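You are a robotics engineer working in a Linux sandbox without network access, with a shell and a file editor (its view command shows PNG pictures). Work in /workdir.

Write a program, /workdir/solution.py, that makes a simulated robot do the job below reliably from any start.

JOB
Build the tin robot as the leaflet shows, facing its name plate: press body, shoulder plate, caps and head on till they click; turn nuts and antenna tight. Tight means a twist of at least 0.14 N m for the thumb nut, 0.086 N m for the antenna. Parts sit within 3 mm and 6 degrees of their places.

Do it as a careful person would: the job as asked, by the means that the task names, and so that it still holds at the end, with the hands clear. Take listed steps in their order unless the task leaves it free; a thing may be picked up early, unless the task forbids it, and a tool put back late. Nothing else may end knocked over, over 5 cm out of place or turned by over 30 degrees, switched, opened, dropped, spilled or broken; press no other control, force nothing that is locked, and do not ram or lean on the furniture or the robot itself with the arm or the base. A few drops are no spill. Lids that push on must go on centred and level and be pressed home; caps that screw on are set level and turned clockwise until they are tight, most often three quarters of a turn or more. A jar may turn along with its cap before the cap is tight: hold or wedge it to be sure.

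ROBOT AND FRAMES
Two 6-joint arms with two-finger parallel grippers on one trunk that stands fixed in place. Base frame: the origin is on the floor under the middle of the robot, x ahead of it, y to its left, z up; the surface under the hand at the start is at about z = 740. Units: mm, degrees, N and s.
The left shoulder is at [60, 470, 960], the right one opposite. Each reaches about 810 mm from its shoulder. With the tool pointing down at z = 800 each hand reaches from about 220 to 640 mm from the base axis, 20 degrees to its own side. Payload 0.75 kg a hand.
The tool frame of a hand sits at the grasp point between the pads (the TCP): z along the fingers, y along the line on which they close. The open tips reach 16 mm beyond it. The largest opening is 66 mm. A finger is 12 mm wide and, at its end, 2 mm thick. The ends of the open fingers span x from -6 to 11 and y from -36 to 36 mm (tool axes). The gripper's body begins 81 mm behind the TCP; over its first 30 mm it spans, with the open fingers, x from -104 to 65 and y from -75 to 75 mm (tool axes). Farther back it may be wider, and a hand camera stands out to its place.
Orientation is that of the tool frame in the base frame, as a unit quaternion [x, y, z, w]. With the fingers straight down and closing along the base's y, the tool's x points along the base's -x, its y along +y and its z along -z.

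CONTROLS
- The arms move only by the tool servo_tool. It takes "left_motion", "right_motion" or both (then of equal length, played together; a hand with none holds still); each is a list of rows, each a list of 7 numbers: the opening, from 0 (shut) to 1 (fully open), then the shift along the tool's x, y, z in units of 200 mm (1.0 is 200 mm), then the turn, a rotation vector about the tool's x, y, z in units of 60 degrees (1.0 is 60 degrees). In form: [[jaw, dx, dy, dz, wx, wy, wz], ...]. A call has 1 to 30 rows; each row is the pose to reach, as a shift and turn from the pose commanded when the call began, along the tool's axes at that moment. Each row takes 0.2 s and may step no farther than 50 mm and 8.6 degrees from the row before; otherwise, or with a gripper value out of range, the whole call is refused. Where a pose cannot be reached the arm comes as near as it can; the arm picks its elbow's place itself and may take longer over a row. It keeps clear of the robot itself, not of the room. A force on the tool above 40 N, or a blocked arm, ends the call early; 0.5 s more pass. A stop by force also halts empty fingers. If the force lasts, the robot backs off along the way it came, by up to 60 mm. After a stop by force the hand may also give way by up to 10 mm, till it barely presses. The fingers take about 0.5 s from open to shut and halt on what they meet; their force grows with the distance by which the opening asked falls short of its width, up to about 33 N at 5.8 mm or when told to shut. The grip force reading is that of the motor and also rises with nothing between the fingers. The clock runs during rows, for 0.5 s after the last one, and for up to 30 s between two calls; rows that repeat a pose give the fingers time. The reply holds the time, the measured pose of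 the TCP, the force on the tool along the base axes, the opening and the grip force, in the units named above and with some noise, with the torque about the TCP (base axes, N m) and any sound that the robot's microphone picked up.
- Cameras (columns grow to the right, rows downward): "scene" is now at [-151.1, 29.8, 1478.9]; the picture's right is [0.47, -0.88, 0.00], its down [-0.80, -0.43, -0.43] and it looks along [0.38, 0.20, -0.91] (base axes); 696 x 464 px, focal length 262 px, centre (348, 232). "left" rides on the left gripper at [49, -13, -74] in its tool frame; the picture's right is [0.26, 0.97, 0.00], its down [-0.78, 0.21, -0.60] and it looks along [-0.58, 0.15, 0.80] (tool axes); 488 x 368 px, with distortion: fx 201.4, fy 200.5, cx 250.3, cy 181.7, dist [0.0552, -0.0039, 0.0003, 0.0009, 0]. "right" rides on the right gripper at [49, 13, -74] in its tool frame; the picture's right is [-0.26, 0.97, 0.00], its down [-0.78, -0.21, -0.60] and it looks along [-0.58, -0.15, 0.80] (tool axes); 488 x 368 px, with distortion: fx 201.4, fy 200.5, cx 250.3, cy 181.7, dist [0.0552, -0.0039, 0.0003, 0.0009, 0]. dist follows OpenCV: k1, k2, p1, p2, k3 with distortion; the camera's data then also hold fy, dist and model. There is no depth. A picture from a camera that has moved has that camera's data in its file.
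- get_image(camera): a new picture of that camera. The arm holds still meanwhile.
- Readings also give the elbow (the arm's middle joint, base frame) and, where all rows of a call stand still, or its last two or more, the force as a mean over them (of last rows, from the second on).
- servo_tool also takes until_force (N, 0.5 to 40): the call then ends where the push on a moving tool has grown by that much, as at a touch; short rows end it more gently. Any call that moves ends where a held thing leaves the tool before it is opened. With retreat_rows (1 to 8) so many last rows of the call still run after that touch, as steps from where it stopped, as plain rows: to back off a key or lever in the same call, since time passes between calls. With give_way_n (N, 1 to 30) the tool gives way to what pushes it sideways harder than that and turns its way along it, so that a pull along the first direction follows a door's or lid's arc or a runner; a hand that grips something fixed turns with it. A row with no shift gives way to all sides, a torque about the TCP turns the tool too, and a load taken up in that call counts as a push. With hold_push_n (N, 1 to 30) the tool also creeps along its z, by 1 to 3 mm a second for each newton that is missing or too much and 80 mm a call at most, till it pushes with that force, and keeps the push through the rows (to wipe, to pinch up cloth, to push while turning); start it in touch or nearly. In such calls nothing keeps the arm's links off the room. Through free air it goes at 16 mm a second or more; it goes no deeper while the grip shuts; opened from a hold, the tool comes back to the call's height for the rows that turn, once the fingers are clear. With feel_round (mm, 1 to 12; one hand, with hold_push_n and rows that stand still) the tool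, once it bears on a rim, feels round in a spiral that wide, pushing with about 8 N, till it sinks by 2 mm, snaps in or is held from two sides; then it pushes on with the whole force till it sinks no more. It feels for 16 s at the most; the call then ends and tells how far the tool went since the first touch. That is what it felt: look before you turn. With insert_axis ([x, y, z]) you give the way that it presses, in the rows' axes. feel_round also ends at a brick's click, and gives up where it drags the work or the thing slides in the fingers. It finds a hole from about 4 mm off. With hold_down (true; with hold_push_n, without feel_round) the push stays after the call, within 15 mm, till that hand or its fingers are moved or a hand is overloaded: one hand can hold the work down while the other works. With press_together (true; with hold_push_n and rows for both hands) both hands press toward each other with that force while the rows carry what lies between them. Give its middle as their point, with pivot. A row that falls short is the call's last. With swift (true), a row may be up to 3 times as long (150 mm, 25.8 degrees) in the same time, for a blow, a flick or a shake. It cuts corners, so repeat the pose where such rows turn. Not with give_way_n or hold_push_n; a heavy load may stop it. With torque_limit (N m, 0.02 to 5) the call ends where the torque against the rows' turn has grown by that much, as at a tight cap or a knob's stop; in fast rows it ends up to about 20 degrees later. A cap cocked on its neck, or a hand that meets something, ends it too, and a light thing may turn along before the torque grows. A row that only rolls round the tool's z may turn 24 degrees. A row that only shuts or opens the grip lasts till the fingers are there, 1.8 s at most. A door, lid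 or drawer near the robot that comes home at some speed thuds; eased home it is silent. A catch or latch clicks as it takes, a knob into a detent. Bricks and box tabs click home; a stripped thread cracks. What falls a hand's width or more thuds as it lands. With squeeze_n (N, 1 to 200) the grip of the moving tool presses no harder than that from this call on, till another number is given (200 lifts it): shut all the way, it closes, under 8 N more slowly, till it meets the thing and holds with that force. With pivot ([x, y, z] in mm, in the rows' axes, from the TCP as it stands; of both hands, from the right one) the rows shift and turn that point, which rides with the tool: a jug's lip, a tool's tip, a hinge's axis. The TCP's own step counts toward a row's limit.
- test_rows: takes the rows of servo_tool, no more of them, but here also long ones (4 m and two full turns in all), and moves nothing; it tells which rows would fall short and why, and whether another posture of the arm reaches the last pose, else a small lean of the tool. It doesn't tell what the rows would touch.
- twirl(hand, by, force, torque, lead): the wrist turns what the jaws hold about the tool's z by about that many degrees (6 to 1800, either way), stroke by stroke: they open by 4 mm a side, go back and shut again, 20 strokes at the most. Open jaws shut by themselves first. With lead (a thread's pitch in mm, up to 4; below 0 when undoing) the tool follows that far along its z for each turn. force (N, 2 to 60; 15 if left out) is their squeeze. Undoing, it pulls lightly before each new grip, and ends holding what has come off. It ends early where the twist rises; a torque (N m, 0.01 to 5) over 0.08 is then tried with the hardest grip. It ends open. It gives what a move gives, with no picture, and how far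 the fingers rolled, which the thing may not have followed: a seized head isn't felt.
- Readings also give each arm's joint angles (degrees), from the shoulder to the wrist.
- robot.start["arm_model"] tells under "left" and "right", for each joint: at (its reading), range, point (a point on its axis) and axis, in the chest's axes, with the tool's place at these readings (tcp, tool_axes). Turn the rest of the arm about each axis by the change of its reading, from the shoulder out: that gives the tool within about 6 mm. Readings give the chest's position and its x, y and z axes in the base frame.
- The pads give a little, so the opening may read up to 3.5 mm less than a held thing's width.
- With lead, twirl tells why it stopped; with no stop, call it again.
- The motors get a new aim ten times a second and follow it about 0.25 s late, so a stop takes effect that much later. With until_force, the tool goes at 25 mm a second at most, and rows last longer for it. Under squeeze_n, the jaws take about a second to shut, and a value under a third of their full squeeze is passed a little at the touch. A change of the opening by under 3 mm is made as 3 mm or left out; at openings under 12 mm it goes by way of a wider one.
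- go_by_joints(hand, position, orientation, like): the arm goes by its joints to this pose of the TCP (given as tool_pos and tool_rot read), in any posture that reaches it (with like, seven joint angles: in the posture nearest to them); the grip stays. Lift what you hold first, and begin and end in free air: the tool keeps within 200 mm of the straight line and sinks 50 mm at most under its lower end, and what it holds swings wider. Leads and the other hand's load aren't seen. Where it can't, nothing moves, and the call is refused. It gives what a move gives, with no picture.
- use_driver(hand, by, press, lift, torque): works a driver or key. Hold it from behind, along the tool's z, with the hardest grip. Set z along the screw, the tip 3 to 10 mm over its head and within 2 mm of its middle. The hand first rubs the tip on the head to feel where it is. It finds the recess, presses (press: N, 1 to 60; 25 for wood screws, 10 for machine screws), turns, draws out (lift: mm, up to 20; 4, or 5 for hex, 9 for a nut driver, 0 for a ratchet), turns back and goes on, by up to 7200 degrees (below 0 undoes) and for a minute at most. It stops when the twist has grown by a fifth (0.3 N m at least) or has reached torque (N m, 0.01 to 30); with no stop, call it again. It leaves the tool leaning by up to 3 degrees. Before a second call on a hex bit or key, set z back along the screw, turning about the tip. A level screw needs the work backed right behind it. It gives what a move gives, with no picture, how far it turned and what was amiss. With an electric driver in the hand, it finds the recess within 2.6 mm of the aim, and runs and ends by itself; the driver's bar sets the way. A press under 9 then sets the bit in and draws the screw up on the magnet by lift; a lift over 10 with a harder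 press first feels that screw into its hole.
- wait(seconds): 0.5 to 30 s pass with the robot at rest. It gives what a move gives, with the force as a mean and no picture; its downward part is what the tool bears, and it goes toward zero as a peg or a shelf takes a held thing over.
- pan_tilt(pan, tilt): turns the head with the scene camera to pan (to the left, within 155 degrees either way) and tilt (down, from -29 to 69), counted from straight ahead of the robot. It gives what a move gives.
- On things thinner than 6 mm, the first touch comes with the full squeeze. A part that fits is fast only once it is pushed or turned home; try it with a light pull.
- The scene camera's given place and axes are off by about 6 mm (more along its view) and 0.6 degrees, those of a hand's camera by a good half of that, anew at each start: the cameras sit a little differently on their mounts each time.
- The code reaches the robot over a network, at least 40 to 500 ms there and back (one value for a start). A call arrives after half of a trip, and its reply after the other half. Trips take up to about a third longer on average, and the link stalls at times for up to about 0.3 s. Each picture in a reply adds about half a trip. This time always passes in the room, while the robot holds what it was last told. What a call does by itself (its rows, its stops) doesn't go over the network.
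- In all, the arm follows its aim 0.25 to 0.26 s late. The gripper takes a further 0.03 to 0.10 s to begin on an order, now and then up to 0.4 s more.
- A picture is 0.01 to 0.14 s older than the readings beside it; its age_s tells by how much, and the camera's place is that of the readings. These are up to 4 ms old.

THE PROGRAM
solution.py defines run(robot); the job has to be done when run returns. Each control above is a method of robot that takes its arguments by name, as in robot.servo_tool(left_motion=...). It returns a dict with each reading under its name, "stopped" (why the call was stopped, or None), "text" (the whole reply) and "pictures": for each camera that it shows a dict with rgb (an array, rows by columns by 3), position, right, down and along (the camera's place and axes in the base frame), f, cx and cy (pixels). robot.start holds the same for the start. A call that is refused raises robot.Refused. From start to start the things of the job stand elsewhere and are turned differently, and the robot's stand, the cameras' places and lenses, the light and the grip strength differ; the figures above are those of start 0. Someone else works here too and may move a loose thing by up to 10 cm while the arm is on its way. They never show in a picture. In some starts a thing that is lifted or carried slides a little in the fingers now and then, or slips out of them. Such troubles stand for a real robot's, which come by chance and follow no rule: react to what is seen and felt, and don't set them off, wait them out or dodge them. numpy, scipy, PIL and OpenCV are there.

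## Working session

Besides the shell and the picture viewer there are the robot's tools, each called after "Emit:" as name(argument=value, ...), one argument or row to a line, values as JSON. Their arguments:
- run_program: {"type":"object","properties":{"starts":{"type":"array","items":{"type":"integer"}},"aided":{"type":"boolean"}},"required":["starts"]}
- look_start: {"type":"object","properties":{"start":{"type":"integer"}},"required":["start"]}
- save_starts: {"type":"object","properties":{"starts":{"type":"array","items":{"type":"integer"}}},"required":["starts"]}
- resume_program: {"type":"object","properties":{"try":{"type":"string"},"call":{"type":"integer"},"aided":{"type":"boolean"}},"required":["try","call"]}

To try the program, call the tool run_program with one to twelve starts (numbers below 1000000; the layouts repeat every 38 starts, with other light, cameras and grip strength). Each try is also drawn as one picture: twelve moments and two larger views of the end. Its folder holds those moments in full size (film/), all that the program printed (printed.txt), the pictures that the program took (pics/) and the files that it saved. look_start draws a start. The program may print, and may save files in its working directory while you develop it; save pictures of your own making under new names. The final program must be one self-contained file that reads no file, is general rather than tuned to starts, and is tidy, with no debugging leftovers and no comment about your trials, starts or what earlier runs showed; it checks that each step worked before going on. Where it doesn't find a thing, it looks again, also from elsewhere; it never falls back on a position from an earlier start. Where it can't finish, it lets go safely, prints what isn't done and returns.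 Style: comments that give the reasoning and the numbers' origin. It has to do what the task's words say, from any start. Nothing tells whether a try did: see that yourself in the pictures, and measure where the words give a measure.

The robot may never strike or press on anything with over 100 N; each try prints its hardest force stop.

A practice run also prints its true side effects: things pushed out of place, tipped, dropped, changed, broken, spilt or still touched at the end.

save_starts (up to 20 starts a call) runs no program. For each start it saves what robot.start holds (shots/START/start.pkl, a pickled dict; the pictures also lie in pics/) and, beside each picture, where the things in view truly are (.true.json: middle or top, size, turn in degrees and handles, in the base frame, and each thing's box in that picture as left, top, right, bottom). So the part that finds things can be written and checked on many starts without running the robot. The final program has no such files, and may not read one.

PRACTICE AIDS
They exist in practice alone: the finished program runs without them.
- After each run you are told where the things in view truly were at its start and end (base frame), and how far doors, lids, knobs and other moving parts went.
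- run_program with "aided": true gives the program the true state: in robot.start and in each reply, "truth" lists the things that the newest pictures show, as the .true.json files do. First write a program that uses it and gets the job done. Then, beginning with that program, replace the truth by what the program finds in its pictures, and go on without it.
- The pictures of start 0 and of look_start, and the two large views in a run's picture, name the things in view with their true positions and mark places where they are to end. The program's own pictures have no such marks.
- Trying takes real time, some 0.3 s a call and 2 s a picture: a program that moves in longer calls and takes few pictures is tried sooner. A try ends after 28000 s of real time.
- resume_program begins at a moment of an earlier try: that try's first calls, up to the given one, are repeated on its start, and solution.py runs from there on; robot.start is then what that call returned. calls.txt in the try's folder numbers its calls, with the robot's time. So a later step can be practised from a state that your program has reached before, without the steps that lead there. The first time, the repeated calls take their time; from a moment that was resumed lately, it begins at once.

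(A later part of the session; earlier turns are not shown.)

```bash
cd /workdir && cat src/f_scene.py src/j_job.py
```

```text
# ---------------------------------------------------------------------------
# What the program knows of the table, and how the arms move over it.
# ---------------------------------------------------------------------------

def downward(point, yaw=0.0, pitch=0.0):
    """A tool pointing down with its camera behind it as it faces `yaw`; `pitch` swings the fingers ahead."""
    return shift(*point) @ turn(Z, yaw) @ turn(Y, 180 - pitch)


def raised(T, height):
    return shift(0, 0, height) @ T


class Part:
    """A thing on the table, in a hand or in its place; its chain leads from the base frame to it."""

    def __init__(self, kind):
        self.kind, self.shape = kind, SHAPES[kind]
        self.guess, self.links = None, []       # It has no guess while it is missing.
        self.host = None                        # The part or arm that it rides on.
        self.built = kind == 'stand'
        self.ups = RESTS[kind][:1]              # Which of its directions may be upward.

    @property
    def chain(self):
        host = self.host
        return ([] if host is None else [host.tool] if isinstance(host, Arm) else host.chain) + self.links

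    @property
    def root(self):
        return self.host.root if isinstance(self.host, Part) else self

    @property
    def T(self):
        return follow(self.chain)[0]

    @property
    def centre(self):
        return apply(self.T, self.shape.centre)


class Scene:
    def __init__(self, robot):
        self.robot, self.belief = robot, Belief()
        self.left, self.right = self.arms = [Arm(robot, side, self.belief) for side in ('left', 'right')]
        self.left.other, self.right.other = self.right, self.left
        self.fixtures = [(np.eye(4), DECK)]     # The poses and shapes of what is only in the way.
        self.table = None                       # The outline of the table's top, as far as it was seen.
        self.kit = [Part(kind) for kind in SHAPES for _ in range(2 if kind in TWINS else 1)]
        for part in self.kit:
            if part.kind in RACKED:
                self.put(part, self.first('rack'), shift(*RACKED[part.kind]), [1, 0.5, 0.5, 2, 1, 1])
        for arm in self.arms:
            self.belief.fit(self.fingers(arm, arm, 1.0), (14, 8, 4, 2))

    @property
    def parts(self):
        """The parts whose places are known."""
        return [part for part in self.kit if part.root.guess]

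    def first(self, kind):
        return next(part for part in self.kit if part.kind == kind)

    def put(self, part, host, T, spread, about=None):
        """Gives the part a new guess: T in the frame of its host, which is a part, an arm or None for the table.

        The spread counts along the host's axes, and its turns are about the part's middle or the point `about`."""
        self.forget(part)
        middle = shift(*(apply(T, part.shape.centre) if about is None else about))
        part.guess = self.belief.add(Guess(middle), spread)
        part.host, part.links = host, [part.guess, inv(middle) @ T]
        if host in self.arms:
            host.held = part

    def lay(self, part, T, slack=3.0, spin=4.0):
        self.put(part, None, T, [slack, slack, 0.15, 0.1, 0.1, spin])
        part.ups = [T[2, :3]]

    def forget(self, part):
        self.belief.drop(part.guess)
        if part.host in self.arms:
            part.host.held = None
        part.guess, part.links, part.host = None, [], None

    def lose(self, part):
        """A part that fell or was struck may lie any way up."""
        self.forget(part)
        part.ups = RESTS[part.kind]

    # Looking.

    def fingers(self, viewer, arm, weight=0.0):
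        chain = [Back(viewer.mount)] + ([] if arm is viewer else [Back(viewer.tool), arm.tool])
        return [Sighting(viewer.picture, FINGERS[s], chain + [shift(0, s * arm.opening / 2, 0)], weight) for s in BOTH]

    def sightings(self, viewer, wanted):
        """The wanted parts as the viewer's last picture should show them, followed by all that may hide them."""
        eye = [Back(viewer.mount), Back(viewer.tool)]
        found = [Sighting(viewer.picture, part.shape, eye + part.chain) for part in wanted]
        found += [Sighting(viewer.picture, part.shape, eye + part.chain, 0.0) for part in self.parts if part not in wanted]
        found += [Sighting(viewer.picture, PALM, eye + [viewer.other.tool], 0.0)]
        return found + self.fingers(viewer, viewer) + self.fingers(viewer, viewer.other)

    def snap(self, viewer, parts, reach):
        """Shifts the guesses so that the parts cover the right colours, up to `reach` pixels away."""
        sightings = self.sightings(viewer, parts)
        offset, _ = best_shift(sightings, reach)
        first = sightings[0]
        chain = first.chain + [shift(*first.shape.centre)]
        T, cov = follow(chain)[0], self.belief.cov
        ray = viewer.picture.rays(viewer.picture.project(T[:3, 3]) + offset)[0]
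        self.belief.pin(chain, pose(ray * np.linalg.norm(T[:3, 3]), T), [1.5, 1.5, 1.5, 99, 99, 99])
        self.belief.cov = cov

    def fit(self, viewers, parts, reaches=(6, 3, 2), search=0):
        """Fits the parts to the viewers' last pictures. Returns the share of each part's edges that was found.

        A part that isn't found must not bend the calibration, so the fit is then made again without it.
        Of what is built, some 75 % of the edges are found if it is in its place, and 10 % if it has moved."""
        saved = self.belief.save()
        if search:
            self.snap(viewers[0], parts, search)
        views = [self.sightings(viewer, parts) for viewer in viewers]
        jump = self.belief.fit([s for view in views for s in view], reaches)
        seen = {part: sum(view[k].seen for view in views) for k, part in enumerate(parts)}
        found = {part: sum(view[k].seen * view[k].support for view in views) / max(seen[part], 8)
                 for k, part in enumerate(parts)}
        for part in parts:
            # The side of a leg that lies mirrors the table, which hides a quarter of its edges.
            found[part] /= 0.75 if part.kind == 'leg' and abs(part.T[2, 2]) < 0.5 else 1
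        note_fit(self, viewers, views, parts, found, seen, jump)
        self.hidden = [part for part in parts if seen[part] < 8]
        built = [(seen[part], found[part]) for part in parts if part.built]
        self.robot_seen = sum(count * share for count, share in built) >= 0.33 * sum(count for count, _ in built)
        good = [part for part in parts if found[part] > FOUND or part in self.hidden]
        if len(good) < len(parts):
            self.belief.restore(saved)
            if good:
                self.belief.fit([s for viewer in viewers for s in self.sightings(viewer, good)], reaches)
        return found

    def look(self, viewers, parts, **how):
        for viewer in viewers:
            viewer.shoot()
        return self.fit(viewers, parts, **how)

    def aimed(self, arm, point, axes, distance, spot=(0, -0.2)):
        """The tool's pose with these axes that has the point in view just beyond the fingertips."""
        return pose(point - axes[:3, :3] @ apply(arm.mount.value, unit([*spot, 1]) * distance), axes)

    # Keeping clear.

    def obstacles(self, skip=()):
        return [(part.T, part.shape) for part in self.parts
                if part not in skip and not isinstance(part.host, Arm)] + self.fixtures

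    def load(self, arm):
        """The balls of what the arm holds, in the tool's axes."""
        return moved(inv(arm.T) @ arm.held.T, arm.held.shape.balls) if arm.held else np.zeros((0, 4))

    def gaps(self, arm, balls, obstacles, others=None):
        """How far each ball is from the table, the obstacles, the arm's own foot and the other arm (up to 30 mm)."""
        P, r = balls[:, :3], balls[:, 3]
        gaps = np.minimum(P[:, 2] - TABLE_Z - r, 30)
        for T, shape in obstacles:
            gaps = np.minimum(gaps, shape.gaps(apply(inv(T), P), r))
        foot = np.linalg.norm(P[:, :2] - arm.linkage.shoulder[:2], axis=1) - r - 110
        gaps = np.minimum(gaps, np.where(r < Arm.GIRTH, np.maximum(foot, P[:, 2] - r - arm.linkage.shoulder[2] - 50), 30))
        if others is None:
            others = np.r_[arm.other.balls(), moved(arm.other.T, self.load(arm.other))]
        if len(others):
            # The robot refuses moves that bring its arms within some 20 mm of each other.
            gaps = np.minimum(gaps, (cdist(P, others[:, :3]) - others[:, 3]).min(1) - r - 20)
        return gaps

    def free(self, arm, corners, obstacles, margin, ends=(0, -1)):
        """Whether a path of readings keeps the margin clear of everything, or as much as its given ends allow."""
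        path = [corners[0]]
        for a, b in zip(corners, corners[1:]):
            path += list(np.linspace(a, b, 2 + int((np.abs(b - a) * [10, 10, 7, 4, 4, 2]).sum() / 14))[1:])
        load, opening = self.load(arm), max(arm.opening, arm.jaw)
        balls = np.array([np.r_[arm.balls(q, opening), moved(arm.tool.at(q)[0], load)] for q in path])
        gaps = self.gaps(arm, balls.reshape(-1, 4), obstacles).reshape(len(path), -1)
        wanted = np.full(gaps.shape, margin)
        for end in ends:
            away = np.linalg.norm(balls[..., :3] - balls[end, :, :3], axis=2)
            wanted = np.minimum(wanted, gaps[end].min() - 1.5 + 0.12 * away)
        return (gaps >= wanted).all()

    def exits(self, arm, q, height, obstacles, margin):
        """Yields free ways from q up to a height: straight up, toward the shoulder or out to a side."""
        T = arm.tool.at(q)[0]
        inward = heading(arm.linkage.shoulder - T[:3, 3])
        for angle, length in ((0, 0), (0, 50), (90, 60), (-90, 60), (180, 60), (0, 120), (60, 130), (-60, 130), (0, 220)):
            aside = shift(*(turn(Z, inward + angle)[:3, 0] * length))
            low, top = (arm.posture(aside @ raised(T, max(z - T[2, 3], 0)), q, 1.0) for z in (0, height))
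            for way in ([q, top], [q, low, top]):
                if all(p is not None for p in way) and self.free(arm, way, obstacles, margin, [0]):
                    yield way
                    break

    def route(self, arm, goal):
        """The lowest free path: a part that slips has the least way to fall."""
        obstacles = self.obstacles()
        for margin in (15.0, 7.0):
            if self.free(arm, [arm.q, goal], obstacles, margin):
                return [goal]
            for height in (815, 860, 910, 970, 1040, 1120):
                ups, downs = (list(islice(self.exits(arm, q, height, obstacles, margin), 3)) for q in (arm.q, goal))
                for up, down in product(ups, downs):
                    if self.free(arm, [up[-1], down[-1]], obstacles, margin):
                        return up[1:] + down[::-1]
        return None

    def travel(self, arm, goal, jaw=None):
        """Takes the arm through free air to these readings; the other arm makes way if need be."""
        if goal is None:
            raise Trouble('a place is out of reach of the %s arm' % arm.side)
        # Each call counts from the one before, so the command drifts: by a millimetre in ten calls.
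        if not arm.sure or arm.calls > 10 and not arm.held:
            arm.regain_aim()
        corners = self.route(arm, goal)
        if corners is None and not self.parked(arm.other) and not arm.other.held:
            self.park(arm.other)
            corners = self.route(arm, goal)
        if corners is None:
            raise Trouble('no free way was found for the %s arm' % arm.side)
        aims, last = [], arm.q
        for q in corners:
            if np.abs(q - last).max() > 0.2 or q is goal:
                # The arm follows 0.25 s late; a repeated row keeps it from cutting the corner.
                aims += arm.lead([q], last) * (1 if q is goal else 2)
                last = q
        arm.play(aims, jaw)

    def rest_posture(self, arm):
        """High up and on the arm's own side, with the wrist rolled as it is."""
        inward = -np.sign(arm.linkage.shoulder[1])
        return np.array([arm.linkage.sign * inward * 10, -12, 100, 0, 85, arm.q[5]])

    def parked(self, arm):
        return np.abs(arm.q - self.rest_posture(arm)).max() < 4

    def park(self, arm):
        if not self.parked(arm):
            goal = self.rest_posture(arm)
            if self.route(arm, goal) is None:
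                raise Trouble('the %s arm has no free way out' % arm.side)
            self.travel(arm, goal)

    def watch(self, viewer, point, subjects, worker_postures=()):
        """Brings the viewer's camera to where it sees the most of the subjects from the side, clear of the other arm."""
        worker, obstacles = viewer.other, self.obstacles()
        others = np.concatenate([worker.balls(q) for q in [worker.q, *worker_postures]]
                                + [moved(worker.T, self.load(worker))])
        facing = heading(point - viewer.linkage.shoulder)
        sightings = [s for s in self.sightings(viewer, subjects) if s.chain[1:2] and isinstance(s.chain[1], Back)]
        places = [follow(s.chain[2:])[0] for s in sightings]
        own, options = self.fingers(viewer, viewer), []
        for yaw in facing + np.arange(-75, 76, 15):
            for pitch in (45, 30, 15, 60):
                for distance in (190, 215, 240, 280):
                    T = self.aimed(viewer, point, downward(point, yaw, pitch), distance)
                    q = viewer.posture(T)
                    if q is None or self.gaps(viewer, viewer.balls(q), obstacles, others).min() < 12:
                        continue
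                    for s, place in zip(sightings, places):
                        s.chain = [inv(T @ viewer.mount.value) @ place]
                    lay_out(sightings + own, 5)
                    merit = np.sqrt([s.weights.sum() for s in sightings[:len(subjects)]]).prod() ** (1 / len(subjects))
                    options.append((merit * (1 - np.abs(q - viewer.q).sum() / 3000), q))
                    break
        for _, q in sorted(options, key=lambda option: -option[0])[:4]:
            if self.route(viewer, q) is not None:
                self.travel(viewer, q, Arm.FULL)
                return True
        return False


# ---------------------------------------------------------------------------
# The job: the leaflet's steps in turn, each tried again from a fresh look when it fails.
# ---------------------------------------------------------------------------

class Job(Builder):
    TRIES = 7

    def choose(self, step):
        """The nearest loose part for the step, after a look at the table."""
        kin = [part for part in self.kit if part.kind == step.kind and not part.built]
        self.take_stock([])
        if not any(part in self.parts for part in kin):
            self.take_stock([part.root for part in kin])
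        kin = [part for part in kin if part in self.parts]
        if not kin:
            raise Trouble('the %s was not found' % step.kind)
        return min(kin, key=lambda part: np.linalg.norm(part.centre - self.left.linkage.shoulder))

    def set_up(self):
        self.take_stock(self.kit)
        if not self.built('stand').guess:
            raise Trouble('the stand was not found')
        self.prepare_site()
        note_stage(self, 'set up')

    def carry_out(self, step):
        """Takes up the step where the last attempt left it."""
        arm, viewers = self.left, []
        if step.begun:
            self.check_stand()
        step.begun = True
        if not (step.part and step.part.built):
            if not arm.held:
                step.part = self.choose(step)
                self.fetch(step.part, self.final_grasps(step))
                arm.clicked = False
                note_stage(self, 'held ' + step.kind)
            viewers = self.put_on(step)
            if step.finish == 'press':
                self.press(step, self.tool_at(step, 0, self.lead))
            if step.finish == 'screw':
                self.seat(step, [0.3, 0.3, 1, 0.3, 0.3, 1], step.stop)
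            else:
                self.leave(step)
        elif step.finish == 'screw':
            if not (self.hover(step) and self.locate(step, [arm])):
                self.look_for(step)
                if not self.hover(step):
                    raise Trouble('the left hand can not get at the %s again' % step.kind)
            self.take_hold(step)
        if step.finish == 'press' and not arm.clicked:
            viewers = []
            self.push_home(step)
        if step.finish == 'screw':
            self.screw(step)
        elif not self.verify(step, viewers):
            self.look_for(step)
        self.park(self.right)
        step.done = True
        note_stage(self, 'done ' + step.kind)

    def look_for(self, step):
        """The part is not seen in its place. If it isn't on the table either, the light has hidden it."""
        part = step.part
        part.built = False
        self.lose(part)
        self.take_stock([part])
        if part.guess:
            raise Trouble('the %s has fallen off' % part.kind)
        print('The %s is not clearly seen in its place, but it is nowhere else.' % part.kind)
        self.seat(step, [0.7, 0.7, 1.5, 0.7, 0.7, 2.5])

    def straighten(self):
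        """Tightening the antenna swings the head round in its neck; the arms have as much play."""
        for step in reversed(self.steps):
            if step.kind in SWINGING:
                self.belief.loosen(step.part.guess, [0.7, 0.7, 0.7, 1, 1, 3])
                self.verify(step, [])

    def back_off(self, arm):
        """Draws an empty hand out from between things, along its fingers if it can."""
        if arm.jaw < arm.opening + 2:
            arm.grip(arm.opening + 12)
        if self.gaps(arm, arm.balls(), self.obstacles()).min() < 15:
            for T in (arm.T @ shift(0, 0, -35), raised(arm.T, 35)):
                if arm.posture(T, arm.q, 0.5) is not None:
                    arm.glide(T, step=10)
                    break

    def recover(self, thorough):
        """Brings both hands into free air, empty. What came from the rack can't stand, so it is kept at first."""
        step = next((step for step in self.steps if not step.done), None)
        for arm in self.arms:
            part, feeding = arm.held, False
            if part and step and part is step.part and self.built('stand').guess:
                distance, error = self.whereabouts(step)
                feeding = distance < step.gates[0] + self.HOVER + 3 and np.linalg.norm(error[:3]) < 15
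            if part and self.empty(arm):
                # What left the fingers over its pins has most likely slid down them; that is checked later.
                if feeding:
                    self.seat(step, [0.7, 0.7, 1.5, 0.7, 0.7, 2.5], step.stop * (step.finish == 'screw'))
                else:
                    self.lose(part)
            if not arm.held:
                self.back_off(arm)
            elif feeding:
                self.draw_out(step)
        for arm in self.arms:
            if arm.held and (thorough or arm.held.kind not in RACKED):
                self.put_away(arm)

    def check_stand(self):
        """A mishap may have shifted the stand, so an empty hand's camera measures it anew."""
        stand = self.built('stand')
        if not stand.guess:
            self.take_stock([stand])
        if not stand.guess:
            raise Trouble('the stand was not found')
        for arm in self.arms:
            q = None if arm.held else self.viewpoint(arm, stand.centre, (0, 25, -25, 50, -50), (25, 12, 40))
            if q is not None:
                self.park(arm.other)
                self.travel(arm, q, Arm.FULL)
                self.belief.loosen(stand.guess, [3, 3, 0, 0, 0, 3])
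                self.sight(arm, stand, 24)
                return

    def attempt(self, action, *arguments):
        for tries in range(self.TRIES):
            try:
                if tries:
                    self.recover(tries > 1)
                return action(*arguments)
            except (Trouble, ArithmeticError, LookupError, StopIteration, ValueError) as trouble:
                print('Trouble: %s.' % trouble)
                note_error(trouble)
                note_stage(self, 'TROUBLE %s' % trouble)
        raise Trouble('it failed %d times over' % self.TRIES)

    def finish(self):
        self.recover(True)
        for arm in self.arms:
            self.park(arm)

    def run(self):
        try:
            self.attempt(self.set_up)
            for step in self.steps:
                if not step.done:
                    self.attempt(self.carry_out, step)
            self.attempt(self.straighten)
            print('The robot is built.')
        except Trouble as trouble:
            left = [step.kind for step in self.steps if not step.done] or ['the squaring of the head']
            print('Giving up, as %s. Not done: %s.' % (trouble, ', '.join(left)))
        try:
            self.attempt(self.finish)
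        except Trouble:
            print('The hands could not be taken clear.')


def run(robot):
    Job(robot).run()
```

```bash
cd /workdir && cat src/i_build.py | sed -n 1,300p
```

```text
# ---------------------------------------------------------------------------
# Building: the left hand puts each part on while the right hand's camera watches from the side.
# ---------------------------------------------------------------------------

class Step:
    """One part's place in its host's frame. It goes in along `way`; `gates` are the distances
    from its place at which a hole has to meet a pin."""

    def __init__(self, kind, host, seat, gates, finish=None, stop=0.0, torque=0.0, way=-Z):
        self.kind, self.host, self.seat, self.gates = kind, host, shift(*seat), gates
        self.finish, self.stop, self.way, self.torque = finish, stop, way, torque
        # A wide part that is blocked at one end swings in the fingers, and so lets the hand sink some way too.
        self.deep = 3.3 if kind in ('body', 'shoulder') else 2.3
        self.part, self.spin, self.begun, self.done = None, 0, False, False


# The leaflet's order. The places follow from the parts' sizes: each rests on the one before.
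STEPS = (
    [('foot', 'stand', (s * 22, -5.6, 15.5), (84.5, 73, 8.5)) for s in BOTH]
    + [('leg', 'stand', (s * 22, 6, 31.5), (68.5, 57)) for s in BOTH]
    + [('hip', 'stand', (0, 6, 77.5), (22.5, 11))]
    + [('nut', 'stand', (s * 22, 6, 88.5), (11.5,), 'screw', 6.2, 0.14) for s in BOTH]
    + [('body', 'hip', (0, 0, 5), (6.5,), 'press', 1),
       ('motor', 'body', (0, 3.8, 29), (43, 16.4)),
       ('key', 'body', (58, 3.8, 47.3), (36.7, 14.7), None, 0, 0, -X),
       ('panel', 'body', (0, -21.6, 30), (42, 35), None, 19),
       ('shoulder', 'body', (0, 0, 65.8), (6.2,), 'press')]
    + [('arm', 'shoulder', (s * 52, 0, 11.8), (23.6, 15.8)) for s in BOTH]
    + [('cap', 'shoulder', (s * 52, 0, 27.6), (7.8,), 'press') for s in BOTH]
    + [('ring', 'shoulder', (0, 0, 11.8), (21, 9.3)),
       ('head', 'shoulder', (0, 0, 22.8), (10,), 'press'),
       ('crown', 'head', (0, 0, 37.6), (17.6,)),
       ('antenna', 'head', (0, 0, 47.8), (7.4,), 'screw', 4, 0.086)])
# Where the fingertips can push on a part that has to click, and their opening there.
PUSHES = {'body': ((0, 2.6, 29), 0), 'shoulder': ((0, 0, 11.8), 30), 'cap': ((0, 0, 15.8), 0), 'head': ((0, 0, 37), 18)}


class Swollen:
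    """A shape with 10 mm to spare round it."""

    def __init__(self, shape):
        self.shape = shape

    def gaps(self, points, radii):
        return self.shape.gaps(points, radii + 10)


class Builder(Handler):
    HOVER = 7.0     # A part is lined up this far before its first gate.
    SWEEP = 93.0    # Half the stand's diagonal, with 12 mm to spare.

    def __init__(self, robot):
        super().__init__(robot)
        self.steps = [Step(*step) for step in STEPS]

    def built(self, kind):
        return next(part for part in self.kit if part.kind == kind and part.built)

    def corridor(self, start, end):
        """The room that the stand sweeps, turning as it may."""
        sweep = Shape(rod(2 * self.SWEEP, 0, 100, BLACK))
        return [(shift(*point, TABLE_Z), sweep) for point in np.linspace(start, end, 2 + int(np.linalg.norm(end - start) / 40))]

    def within(self, part, shapes):
        balls = moved(part.T, part.shape.balls)
        return any(shape.gaps(apply(inv(T), balls[:, :3]), balls[:, 3]).min() < 0 for T, shape in shapes)

    def rack_gap(self, *corners):
        """How near the stand comes to the rack on ways through these points; sliding swings its corners by a third as far."""
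        stand, rack = self.built('stand'), self.first('rack')
        corners = np.broadcast_arrays(stand.T[:2, 3], *corners)
        way = np.concatenate([np.linspace(a, b, 12) for a, b in zip(corners, corners[1:])])
        if not rack.guess:
            return np.full(way.shape[1], 99.0)
        slid = np.linalg.norm(np.diff(way, axis=0, prepend=way[:1]), axis=2).cumsum(0)
        edge = apply(rack.T, list(product(np.linspace(-75, 75, 9), (-22, 22), [0])))[:, :2]
        seen = np.abs((edge - way[:, :, None]) @ stand.T[:2, :2])
        square = np.linalg.norm(np.maximum(seen - stand.shape.high[:2], 0), axis=3).min(2)
        return np.maximum(square - slid / 3, np.linalg.norm(seen, axis=3).min(2) - self.SWEEP)[1:].min(0)

    def choose_site(self):
        """Where to build, and where to slide the stand next; the rack has to stay, so the way may lead round it.

        Twirling needs an upright hand, which reaches 560 mm at the antenna's height."""
        here = self.built('stand').T[:2, 3]
        grid = np.stack(np.meshgrid(np.arange(280, 600, 10.0), np.arange(-50, 350, 10.0)), -1).reshape(-1, 2)
        grid = np.r_[[here], grid[self.beyond_table(grid) < -90]]
        left, right = (np.linalg.norm(grid - arm.linkage.shoulder[:2], axis=1) for arm in self.arms)
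        length = np.linalg.norm(grid - here, axis=1)
        costs = (0.02 * np.maximum(left - 460, 0) + 0.02 * np.maximum(right - 780, 0) + 0.003 * length + (length > 0)
                 + 100 * ((left > 515) | (left < 340) | (right > 860)) + 2 * (self.rack_gap(grid) < 5) * (length > 0))
        # The key goes in from 115 mm to the side, where the hand must still be able to lean either way.
        key = np.linalg.norm(grid + 115 * self.built('stand').T[:2, 0] - self.left.linkage.shoulder[:2], axis=1)
        costs += 0.04 * np.maximum(key - 515, 0)
        # The right hand passes its parts over at the table's front edge, midway between the arms: that has to stay free.
        front = -self.table[np.argmin(self.table[:, 0]), 2] / self.table[:, 0].min()
        costs += 0.06 * np.maximum(220 - np.linalg.norm(grid - [max(front + 60, 300), 0], axis=1), 0)
        way = np.linspace(np.broadcast_to(here, grid.shape), grid, 12)
        for part in self.parts:
            if part.host is None and not part.built:
                gaps = cdist(way.reshape(-1, 2), apply(part.T, part.shape.balls[:, :3])[:, :2]).min(1).reshape(12, -1)
                if part.kind == 'rack':
                    costs += 2 * ramp(gaps[-1], 170, 100) + 30 * ramp(gaps[-1], 110, 80) * (length > 0)
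                else:
                    costs += 0.3 * ramp(gaps[-1], 170, 100) + (gaps.min(0) < 100) * (length > 0)
        hemmed = np.zeros(len(grid))
        for T, shape in self.fixtures:
            P = apply(inv(T), np.c_[grid, np.full(len(grid), TABLE_Z + 10)])
            hemmed += 0.2 * (30 - shape.gaps(P, np.full(len(P), 150.0)))
        site = grid[np.argmin(costs + hemmed)]
        if self.rack_gap([site])[0] > 5:
            return site, site
        costs = (0.003 * (length + np.linalg.norm(grid - site, axis=1)) + 0.1 * np.maximum(15 - self.rack_gap(grid, site), 0)
                 + 0.02 * np.maximum(left - 620, 0) + 0.1 * hemmed + 100 * (length < 40))
        return site, grid[np.argmin(costs)]

    def drag_stand(self, site):
        """The stand outweighs the hand's payload, so it is slid by the foot of its leading rod."""
        arm, stand = self.left, self.built('stand')
        way = np.r_[site - stand.T[:2, 3], 0]
        ahead = max(GRIPS['stand'], key=lambda grip: stand.T[:3, :3] @ grip.centre @ way)

        def aslant(grasp):
            return abs(np.cross(stand.T[:3, :3] @ grasp.across, unit(way))[2])

        others = self.obstacles([stand])
        holds = list(islice(self.holds(arm, stand, stand.T, others, [
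            g for g in grasps('stand') if g.grip is ahead and abs(g.tilt) >= 20]), 120))
        holds.sort(key=lambda hold: hold[0] - 0.8 * min(abs(hold[1].tilt), 30) + 60 * aslant(hold[1]))
        for share, (_, grasp) in product((1, 0.7, 0.4), holds):
            # A pull along the pads makes the rod creep out of them within some 110 mm; a pull across them doesn't.
            pull = way * min(share, 80 / (aslant(grasp) * np.linalg.norm(way) + 1))
            if all(self.room(arm, stand, shift(*(pull * t)) @ stand.T, grasp, others) for t in (1, 0.5)):
                note('drag', pull, grasp.spin, grasp.tilt, aslant(grasp))
                if self.close_on(arm, stand, grasp):
                    start = arm.T
                    arm.glide(shift(*pull) @ start, step=10)
                    self.lay(stand, shift(*((arm.T - start)[:3, 3] * [1, 1, 0])) @ stand.T, 8, 15)
                    arm.grip(grasp.gape)
                    arm.glide(arm.T @ shift(0, 0, -self.BACK), raised(arm.T @ shift(0, 0, -self.BACK), 45))
                    self.travel(arm, self.viewpoint(arm, stand.centre, (0, 25, -25), (0, 12, 25)), Arm.FULL)
                    self.sight(arm, stand, 24)
                return
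        raise Trouble('the left hand can not get at the stand')

    def survey_stand(self):
        """Views of the stand from several sides place it, and teach both arms their true poses near it."""
        stand = self.built('stand')
        for arm in self.arms:
            facing = heading(stand.centre - arm.linkage.shoulder)
            views = [(0, 10, 260), (-70, 0, 210), (70, 0, 210), (0, 0, 170)] if arm is self.left else [(0, 35, 260), (-45, 45, 230), (45, 45, 230)]
            for yaw, pitch, distance in views:
                q = arm.posture(self.aimed(arm, stand.centre, downward(stand.centre, facing + yaw, pitch), distance))
                if q is not None and self.gaps(arm, arm.balls(q), self.obstacles(), ()).min() > 15:
                    self.travel(arm, q, Arm.FULL)
                    self.sight(arm, stand, 24)
            self.park(arm)

    def prepare_site(self):
        stand = self.built('stand')
        for _ in range(9):
            site, stop = self.choose_site()
            note('site', site, stop, stand.T[:2, 3], heading(stand.T[:3, 0]))
            if np.linalg.norm(site - stand.T[:2, 3]) < 25:
                break
            corridor = self.corridor(stand.T[:2, 3], stop) + self.corridor(stop, site)
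            for part in self.loose():
                if self.within(part, corridor):
                    self.fetch(part, self.upright_grasps(part), corridor)
            self.drag_stand(stop)
        self.survey_stand()
        self.clear_shadow()

    def clear_shadow(self):
        """Moves away the parts that no hand could get at once the robot has grown beside them."""
        stand, fixtures = self.built('stand'), self.fixtures
        places, robot = {'stand': stand.T}, []
        for step in self.steps:
            places[step.kind] = places[step.host] @ step.seat
            for part in self.loose():
                if part.kind == step.kind:
                    finals, others = self.upright_grasps(part), self.loose()
                    try:
                        self.fixtures = fixtures + robot
                        shadowed = self.next_move(part, finals, (), others) is None
                    finally:
                        self.fixtures = fixtures
                    if shadowed:
                        note('shadowed', part.kind, part.centre)
                        self.fetch(part, finals, [(stand.T, Shape(rod(300, 0, 250, BLACK)))])
            robot.append((places[step.kind], Swollen(SHAPES[step.kind])))

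    def goal(self, step, distance=0.0, spin=0.0):
        """The pose that the step's part is to have, this far before its place."""
        return self.built(step.host).T @ shift(*(-step.way * distance)) @ step.seat @ turn(Z, spin)

    def stroke(self, step, H, grip, spin, spare):
        """How good it is to put the part on with the tool at H in its frame; None if it can't be done.

        A plan keeps some degrees and millimetres to `spare`, since the part will sit a little otherwise in the hand."""
        arm, way, stop = self.left, [], step.stop + grip.short
        for distance in (step.gates[0] + 20, step.gates[0], (step.gates[0] + stop) / 2, stop):
            way.append(arm.posture(self.goal(step, distance, spin) @ H, way[-1] if way else None, spare))
            if way[-1] is None:
                return None
        balls = np.concatenate([arm.balls(q, grip.width + 6) for q in way])
        gap = self.gaps(arm, balls, self.obstacles([step.part]), ()).min()
        if gap < spare - 4.5:
            return None
        # The other camera sees most when it looks between the fingers; a twirl needs the wrist's roll both ways.
        side = (self.goal(step, 0, spin) @ H)[:3, 0] @ unit((self.goal(step)[:3, 3] - self.right.linkage.shoulder) * [1, 1, 0])
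        return 2 * min(gap, 8) + 8 * abs(side) - abs(way[0][5]) / (6 if step.finish == 'screw' else 20), way[0]

    def best_spin(self, step, H, grip, spare):
        options = [(self.stroke(step, H, grip, spin, spare), spin) for spin in range(0, 360, REPEAT.get(step.kind, 360))]
        return max(((found[0], spin) for found, spin in options if found), default=(0, None))[1]

    def final_grasps(self, step):
        @cache
        def serves(grip, spin, tilt):
            return self.best_spin(step, Grasp(grip, spin, tilt).H, grip, 3.5) is not None

        steepest = 30 if step.kind in RACKED else 0
        return [g for g in grasps(step.kind) if g.grip.final and abs(g.tilt) <= steepest + 20 * g.grip.flat
                and serves(g.grip, g.spin % REPEAT.get(step.kind, 360), g.tilt)]

    def tool_at(self, step, distance, offset=np.zeros(6)):
        """The tool's pose that holds the part this far before its place, off by a small step in the host's axes."""
        goal = self.goal(step, distance)
        return goal @ from_step(offset) @ turn(Z, step.spin) @ inv(step.part.T) @ self.left.T

    def whereabouts(self, step):
        """How far the part is before its place, and its step from the line that it should go along."""
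        error = to_step(inv(self.goal(step)) @ step.part.T @ turn(Z, -step.spin))
        distance = -error[:3] @ step.way
        error[:3] += distance * step.way
        return distance, error

    def push(self, step):
        return -self.left.force @ self.goal(step)[:3, :3] @ step.way

    def neighbours(self, step):
        """What is measured along with the step's part: its host first."""
        host = self.built(step.host)
        return [host] + [part for part in self.parts if part.built and part is not host and part is not step.part
                         and np.linalg.norm(part.centre - self.goal(step)[:3, 3]) < part.shape.radius + 45]

    def line_up(self, step, viewers, distance):
        """Holds the part still, this far before its place, and measures it and the host with both cameras."""
        arm = self.left
        for _ in range(3):
            self.gauge(viewers, step.part, self.neighbours(step))
            if not self.robot_seen:
                raise Trouble('the stand is not where it was')
            now, error = self.whereabouts(step)
            note('  lined up', now, error, np.sqrt(np.diag(self.belief.doubt([Back(link) for link in self.built(step.host).chain[::-1]] + step.part.chain))))
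            if np.linalg.norm(error[:3]) < 2.5 and np.linalg.norm(error[3:]) < 2 and abs(now - distance) < 4:
                return
            arm.land(self.tool_at(step, distance + 8), self.tool_at(step, distance), 2)

    def peck(self, step, gate, offset):
        """Tries the gate straight on; returns how deep the part went, and where. A blocked part presses with some 9 N."""
        self.left.land(self.tool_at(step, gate + 5, offset), self.tool_at(step, gate - 4.2, offset), 1.6, free=False)
        distance, error = self.whereabouts(step)
        note('  peck depth %.1f push %.1f' % (gate - distance, self.push(step)), error, offset[:3])
        if 0.5 < gate - distance < step.deep:
            # It is on a chamfer or in a tight hole, and gets twice the push.
            self.left.glide(self.tool_at(step, gate - 8, offset), step=2)
            note('  twice depth %.1f push %.1f' % (gate - self.whereabouts(step)[0], self.push(step)))
        return gate - self.whereabouts(step)[0], error[:3]

    def enter(self, step, gate, viewers):
        """Gets the hole onto its pin. A blocked peck makes the spots round it less likely; the next goes to the likeliest.

        The cameras are right to some 0.5 mm, seldom worse than 2 mm, and a landing scatters by 0.6 mm."""
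        across = np.array([axis for axis in np.eye(3) if not axis @ step.way])
        spots = self.lead[:3] + np.array(list(product(np.linspace(-3, 3, 25), repeat=2))) @ across

        def near(points):
            return np.exp(-cdist(points, spots, 'sqeuclidean') / 2 / 0.6 ** 2)

        odds, drift = (1.5 + cdist([self.lead[:3]], spots, 'sqeuclidean')[0]) ** -2.5, np.zeros(3)
        for count in range(1, 25):
            self.lead[:3] = spots[np.argmax(near(spots) @ odds)]
            depth, spot = self.peck(step, gate, self.lead - np.r_[drift, 0, 0, 0])
            if depth > step.deep:
                return
            odds *= 1 - 0.7 * near([spot])[0]
            drift += 0.3 * np.clip(spot - self.lead[:3], -1.5, 1.5)
            if count % 6 == 0 or depth > 1.6:
                # The pecks may have shifted the part in the fingers.
                self.left.glide(self.tool_at(step, gate + 4), step=4)
                self.gauge(viewers, step.part, self.neighbours(step))
        raise Trouble('the %s does not go in' % step.kind)

    def slide(self, step, distance):
        arm = self.left
        arm.glide(self.tool_at(step, distance, self.lead), step=4)
```

```bash
cd /workdir && cat src/i_build.py | sed -n 300,600p
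```

```text
        arm.glide(self.tool_at(step, distance, self.lead), step=4)
        note('  slid', distance, *self.whereabouts(step), self.push(step))

    def present(self, part):
        """The hand that holds a flat part sees it edge on, so the other camera is shown its face."""
        arm, spot = self.left, self.built('stand').T[:3, 3] + 215 * Z
        facing = heading(spot - self.right.linkage.shoulder)
        postures = [arm.posture(downward(spot, facing + yaw)) for yaw in (-75, -105, 75, 105)]
        self.travel(arm, min((q for q in postures if q is not None), key=lambda q: abs(q[5])))
        if self.watch(self.right, part.centre, [part]):
            self.belief.loosen(part.guess, [1, 0, 2, 0, 3, 0])
            self.gauge([self.right], part, enough=0.8)

    def approach(self, step):
        """Brings the held part before its first gate, and the right camera beside it."""
        arm, part = self.left, step.part
        if part.kind in RACKED and not arm.grasp.grip.flat:
            self.present(part)
        H = inv(part.T) @ arm.T
        spin = self.best_spin(step, H, arm.grasp.grip, 0.5)
        if spin is None:
            raise Trouble('the %s can not go on as it is held' % part.kind)
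        step.spin, gate = spin, step.gates[0]
        self.travel(arm, self.stroke(step, H, arm.grasp.grip, step.spin, 0.5)[1])
        self.gauge([arm], part, self.neighbours(step))
        arm.land(self.tool_at(step, gate + 16), self.tool_at(step, gate + self.HOVER), 2)
        postures = [arm.posture(self.tool_at(step, d), None, 0.5) for d in (gate / 2, step.stop, gate + 25)]
        point = apply(self.goal(step, 0.7 * gate), part.shape.centre * [1, 1, 0])
        watched = self.watch(self.right, point, [part, self.built(step.host)], [q for q in postures if q is not None])
        return [arm] + [self.right] * watched

    def feed(self, step, viewers):
        for gate in step.gates:
            if self.whereabouts(step)[0] > gate + 8:
                self.slide(step, gate + 4)
            if not (step.kind == 'motor' and gate == step.gates[-1] and self.tuck_motor(step)):
                self.enter(step, gate, viewers)
        self.slide(step, step.stop + self.left.grasp.grip.short - 1.5)

    def corner_first(self, step, slope):
        """Returns a function for the tool's pose with the part tilted onto one of its front corners.

        That corner is the one which leaves the arm the most room; x counts toward its side."""
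        def poses(side):
            corner = shift(side * step.part.shape.high[0], step.part.shape.low[1])
            return lambda distance, x, y, share: self.tool_at(step, distance, to_step(
                shift(side * x, y) @ corner @ turn(Y, side * share * slope[1]) @ turn(X, share * slope[0]) @ inv(corner)))

        return min(map(poses, BOTH), key=lambda at: at(step.gates[0], 0, 0, 1)[2, 2]
                   + 9 * (self.left.posture(at(step.gates[0], 0, 0, 1.2)) is None))

    def tuck_motor(self, step):
        """The motor's pocket is square-edged and narrower than a landing's scatter. So a corner of the motor dips
        3 mm into it and slides to the pocket's corner, whose walls guide the rest. Returns whether it went in."""
        arm, gate, at = self.left, step.gates[-1], self.corner_first(step, (7, 5))
        for _ in range(3):
            arm.land(at(gate + 5, -3, 3, 1), at(gate - 3.5, -3, 3, 1), 2, free=False)
            note('  tuck', *self.whereabouts(step), arm.force)
            arm.glide(at(gate - 4, 3, -3, 1), at(gate - 5, 3, -3, 0), at(gate - 9, 1, -1, 0), step=1.5)
            note('  tuck', *self.whereabouts(step), arm.force)
            if self.whereabouts(step)[0] < gate - 3:
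                return True
        return False

    def tuck_panel(self, step):
        """The panel's slot leaves it 0.5 mm each way, and a corner that catches would swing it in the fingers.

        So one corner goes in first, leaning on the front wall and then on the slot's end, which guide the rest."""
        arm, (wall, slot), at = self.left, step.gates, self.corner_first(step, (0, 12))
        arm.land(at(wall + 8, -4, 1.5, 1), at(slot + 3.5, -4, 1.5, 1), 2, free=False)
        note('  tuck', *self.whereabouts(step), arm.force)
        arm.glide(at(slot + 3.5, -4, -1.8, 1), at(slot - 5, -4, -1.5, 1), step=1.5)
        note('  tuck', *self.whereabouts(step), arm.force)
        arm.glide(at(slot - 5, 1.5, -1.2, 0.75), at(slot - 5, 2.2, -1, 0), at(slot - 10, 1, -0.5, 0), at(step.stop, 0, 0, 0), step=1.5)
        note('  tuck', *self.whereabouts(step), arm.force)

    def put_on(self, step):
        """Brings the part onto its pins, and checks with both cameras that it has not just slid in the fingers."""
        arm, part = self.left, step.part
        viewers = self.approach(step)
        for _ in range(3):
            self.line_up(step, viewers, step.gates[0] + self.HOVER)
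            self.lead = np.zeros(6)
            if part.kind == 'panel':
                self.tuck_panel(step)
            else:
                self.feed(step, viewers)
            self.belief.loosen(part.guess, [0.5, 0, 1.5, 0, 3, 0])
            self.gauge(viewers, part, self.neighbours(step))
            distance, error = self.whereabouts(step)
            note('  in place', distance, error)
            if step.finish == 'press' and arm.clicked:
                return viewers
            enough = step.gates[-1] - 3 if step.finish == 'press' else step.stop + arm.grasp.grip.short + 2.5
            # Of a key that is in, only half of its round wing shows, which tells its angle poorly.
            if distance < enough and np.linalg.norm(error[:3]) < 3 and np.linalg.norm(error[3:]) < (20 if part.kind == 'key' else 6):
                return viewers
            self.draw_out(step)
        raise Trouble('the %s stops %.0f mm short of its place' % (part.kind, distance))

    def draw_out(self, step):
        way = self.goal(step)[:3, :3] @ step.way
        length = step.gates[0] + self.HOVER + 5 - self.whereabouts(step)[0]
        self.left.glide(shift(*(-way * length)) @ self.left.T, step=6)

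    def seat(self, step, spread, distance=0.0):
        """From now on the step's part counts as a piece of the robot."""
        self.put(step.part, self.built(step.host), shift(*(-step.way * distance)) @ step.seat, spread)
        step.part.built, step.spin = True, 0

    def leave(self, step):
        """Lets go of the part in its place."""
        arm, grip = self.left, self.left.grasp.grip
        self.seat(step, [0.7, 0.7, 1.5, 0.7, 0.7, 2.5], grip.short)
        self.let_go(arm, grip.width + (5 if grip.short else 10), max(step.gates[0] - 20, 0) + 35)

    def locate(self, step, viewers):
        """Measures the part where it sits, or else higher up on its pins. Returns False if it is seen at neither."""
        part, others = step.part, self.neighbours(step)
        self.belief.loosen(self.built('stand').guess, [0.5, 0.5, 0, 0, 0, 0.4])
        for viewer in viewers:
            viewer.shoot()
        start, before, results = self.belief.save(), self.whereabouts(step)[0], []
        for distance in [before, *np.arange(0, step.gates[0] + 4, 4)]:
            self.belief.restore(start)
            if results:
                self.belief.loosen(part.guess, [1, 1, 2, 2, 2, 4])
                part.guess.move([*step.way * (before - distance), 0, 0, 0])
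            results.append((self.fit(viewers, [part] + others, (8, 4, 2))[part], self.belief.save()))
            if results[-1][0] > 0.6 or len(results) == 1 and part in self.hidden:
                self.belief.restore(results[-1][1])
                note('placed', step.kind, results[-1][0], *self.whereabouts(step))
                return True
        found, best = max(results, key=lambda result: result[0] + 0.08 * (result is results[0]))
        self.belief.restore(best)
        note('placed', step.kind, found, *self.whereabouts(step))
        return found > FOUND

    def misfit(self, step):
        """How far the part is off its place, as a share of the 3 mm and 6 degrees that the job allows.

        The head's and the arms' play adds to that of the plate and the hip under them, so it counts for more."""
        distance, error = self.whereabouts(step)
        error[5] *= 1.4 if step.kind in SWINGING else REPEAT.get(step.kind) != ROUND
        return max(math.hypot(distance, *error[:3]) / 3, np.linalg.norm(error[3:]) / 6)

    def hover(self, step):
        """Brings the open hand over a part that sits on the robot. Returns False if there is no room to grip it."""
        arm, part = self.left, step.part
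        steepest = 50 if step.kind in SWINGING else 20 * (step.kind in RACKED)
        options = [Grasp(g.grip, g.spin, g.tilt, room=10) for g in grasps(part.kind)
                   if abs(g.tilt) <= steepest and not g.skew and (g.grip.final or step.kind == 'arm')]
        for _, grasp in self.best_holds(arm, part, self.obstacles([part, part.host]), options):
            self.park(self.right)
            self.travel(arm, arm.posture(part.T @ grasp.H @ shift(0, 0, -self.BACK), None, 0.5), Arm.FULL)
            arm.grasp = grasp
            return True
        return False

    def take_hold(self, step):
        T = step.part.T @ self.left.grasp.H
        self.left.land(T @ shift(0, 0, -30), T, 4, self.left.grasp.gape)

    def nudge(self, step, excess):
        """Grips the part and moves it to its place, and farther by a share `excess`, as the fingers and the pile give."""
        arm, part = self.left, step.part
        self.take_hold(step)
        arm.grip(0)
        distance, error = self.whereabouts(step)
        error[5] *= REPEAT.get(step.kind) != ROUND
        arm.glide(self.tool_at(step, -1.5, -error * [0, 0, 0, 0, 0, excess]), step=2)
        note('  nudged', step.kind, distance, error, arm.force)
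        self.seat(step, [0.7, 0.7, 1.5, 1, 1, 3])
        self.let_go(arm, arm.grasp.gape, self.BACK)

    def verify(self, step, viewers):
        """Sees to it that a part that was let go sits in its place. Returns False if it isn't there at all."""
        if viewers and self.locate(step, viewers) and self.misfit(step) < 0.6:
            return True
        if not self.hover(step):
            return self.locate(step, [self.left])
        for excess in (0.5, 1.2, 2, None):
            if not self.locate(step, [self.left]):
                return False
            if self.misfit(step) < 0.6 or excess is None:
                break
            self.nudge(step, excess)
        if self.misfit(step) > 1:
            print('The %s could not be set quite in its place.' % step.kind)
        return True

    def screw(self, step):
        """Runs the part down its thread in strokes of the wrist, then tightens it by the torque that is read."""
        arm, part, stand = self.left, step.part, self.built('stand')
        width, sense, slipped = arm.grasp.grip.width, arm.linkage.sign, False
        arm.grip(width + 14)
        self.park(self.right)
        for _ in range(18):
            if not arm.sure:
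                arm.regain_aim()
            arm.roll(-165 - sense * arm.aim[5], 23.5)
            # A stroke may rock the stand along by some millimetres, so it is measured anew.
            self.belief.loosen(stand.guess, [2, 2, 0, 0, 0, 1.5])
            self.belief.loosen(part.guess, [0, 0, 1, 0, 0, 0])
            self.look([arm], self.neighbours(step) + [part], reaches=(8, 4, 2), search=16)
            if not self.robot_seen:
                raise Trouble('the stand is not where it was')
            # With the fingertips where its bottom began, the pads hold the part all the way down its thread.
            # The wrist's axis is near the pads' edge, where a part that gets tight may be squeezed out;
            # so on the last two turns it is taken nearer their middle.
            axis, last = self.goal(step), self.whereabouts(step)[0] < 1.8
            ahead = unit(np.cross(arm.T[:3, 1], -axis[:3, 2]))
            T = pose(apply(axis, [0, 0, step.stop + 16.2]), np.c_[ahead, np.cross(ahead, axis[:3, 2]), -axis[:3, 2]])
            T = T @ shift(-2.5 if slipped else -1.3 * last)
            arm.land(raised(T, 6), T, 2, free=False)
            arm.lean = np.zeros(6)
            # This squeeze holds twice the torque that ends a stroke, and slips before it harms the thread.
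            arm.play([arm.command(arm.posture(T, None, 0.5), arm.lean)] * 3, 0, squeeze_n=round(380 / width))
            # A stop comes 0.25 s late, so the last strokes are slower.
            by, rate = (270, 9) if last else (300, 16)
            stopped = slipped or arm.roll(by, rate, torque_limit=0.08)
            note('  stroke', self.whereabouts(step)[0], arm.T[:3, 3] - T[:3, 3], arm.opening, arm.q[5], arm.twist, stopped)
            if stopped and self.tighten(step):
                self.let_go(arm, width + 14, 40)
                return
            slipped = arm.opening < width - 3.5
            arm.grip(width + 14)
        raise Trouble('the %s does not get tight' % step.kind)

    def tighten(self, step):
        """The wrist's own friction reads as up to 0.08 N m, and the reading scatters by 0.03 N m."""
        arm, twists = self.left, []
        least = arm.grasp.grip.width - 3.5
        if arm.opening > least:
            arm.grip(0, squeeze_n=200)
        while arm.opening > least:
            if len(twists) > 1 and np.mean(twists[-2:]) > step.torque + 0.12:
                return True
            if len(twists) == 9 or abs(arm.aim[5]) > 170:
                break
            arm.roll(3, 1.5)
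            twists.append(arm.twist)
            note('  twist', arm.twist, arm.q[5], arm.aim[5], arm.opening)
        return False

    def press(self, step, T):
        """Pushes harder and harder with the tool at T, till there is a click or the hand slides past the part's place.

        Push fits take up to 25 N; the push stays under the 40 N at which the robot stops by itself."""
        arm = self.left
        way = self.goal(step)[:3, :3] @ step.way
        rest = arm.command(arm.posture(T, None, 0.5), arm.lean)
        for force in range(14, 60, 7):
            if not arm.clicked and self.push(step) < 31 and (arm.T - T)[:3, 3] @ way < 2.5:
                arm.play([rest + arm.bend(way * force)] * 2)
                note('  press', force, *self.whereabouts(step), arm.force, (arm.T - T)[:3, 3])
        T = shift(*way * max((arm.T - T)[:3, 3] @ way, 0)) @ T
        arm.play([arm.command(arm.posture(T, None, 0.5), arm.lean)])

    def push_home(self, step):
        """A fit may be tighter than the pads' friction; the fingertips then push on the part from above."""
        arm, (point, jaw) = self.left, PUSHES[step.kind]
        if not self.hover(step):
            raise Trouble('the left hand can not get at the %s again' % step.kind)
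        if self.locate(step, [arm]):
            T = self.goal(step) @ pose(point, arm.grasp.H) @ shift(-3.6, 0, -16.2)
            arm.grip(jaw)
            arm.land(raised(T, 50), T, 4, free=False)
            self.press(step, T)
            arm.glide(raised(T, 60), step=12)
            if not arm.clicked:
                raise Trouble('the %s does not click' % step.kind)
```

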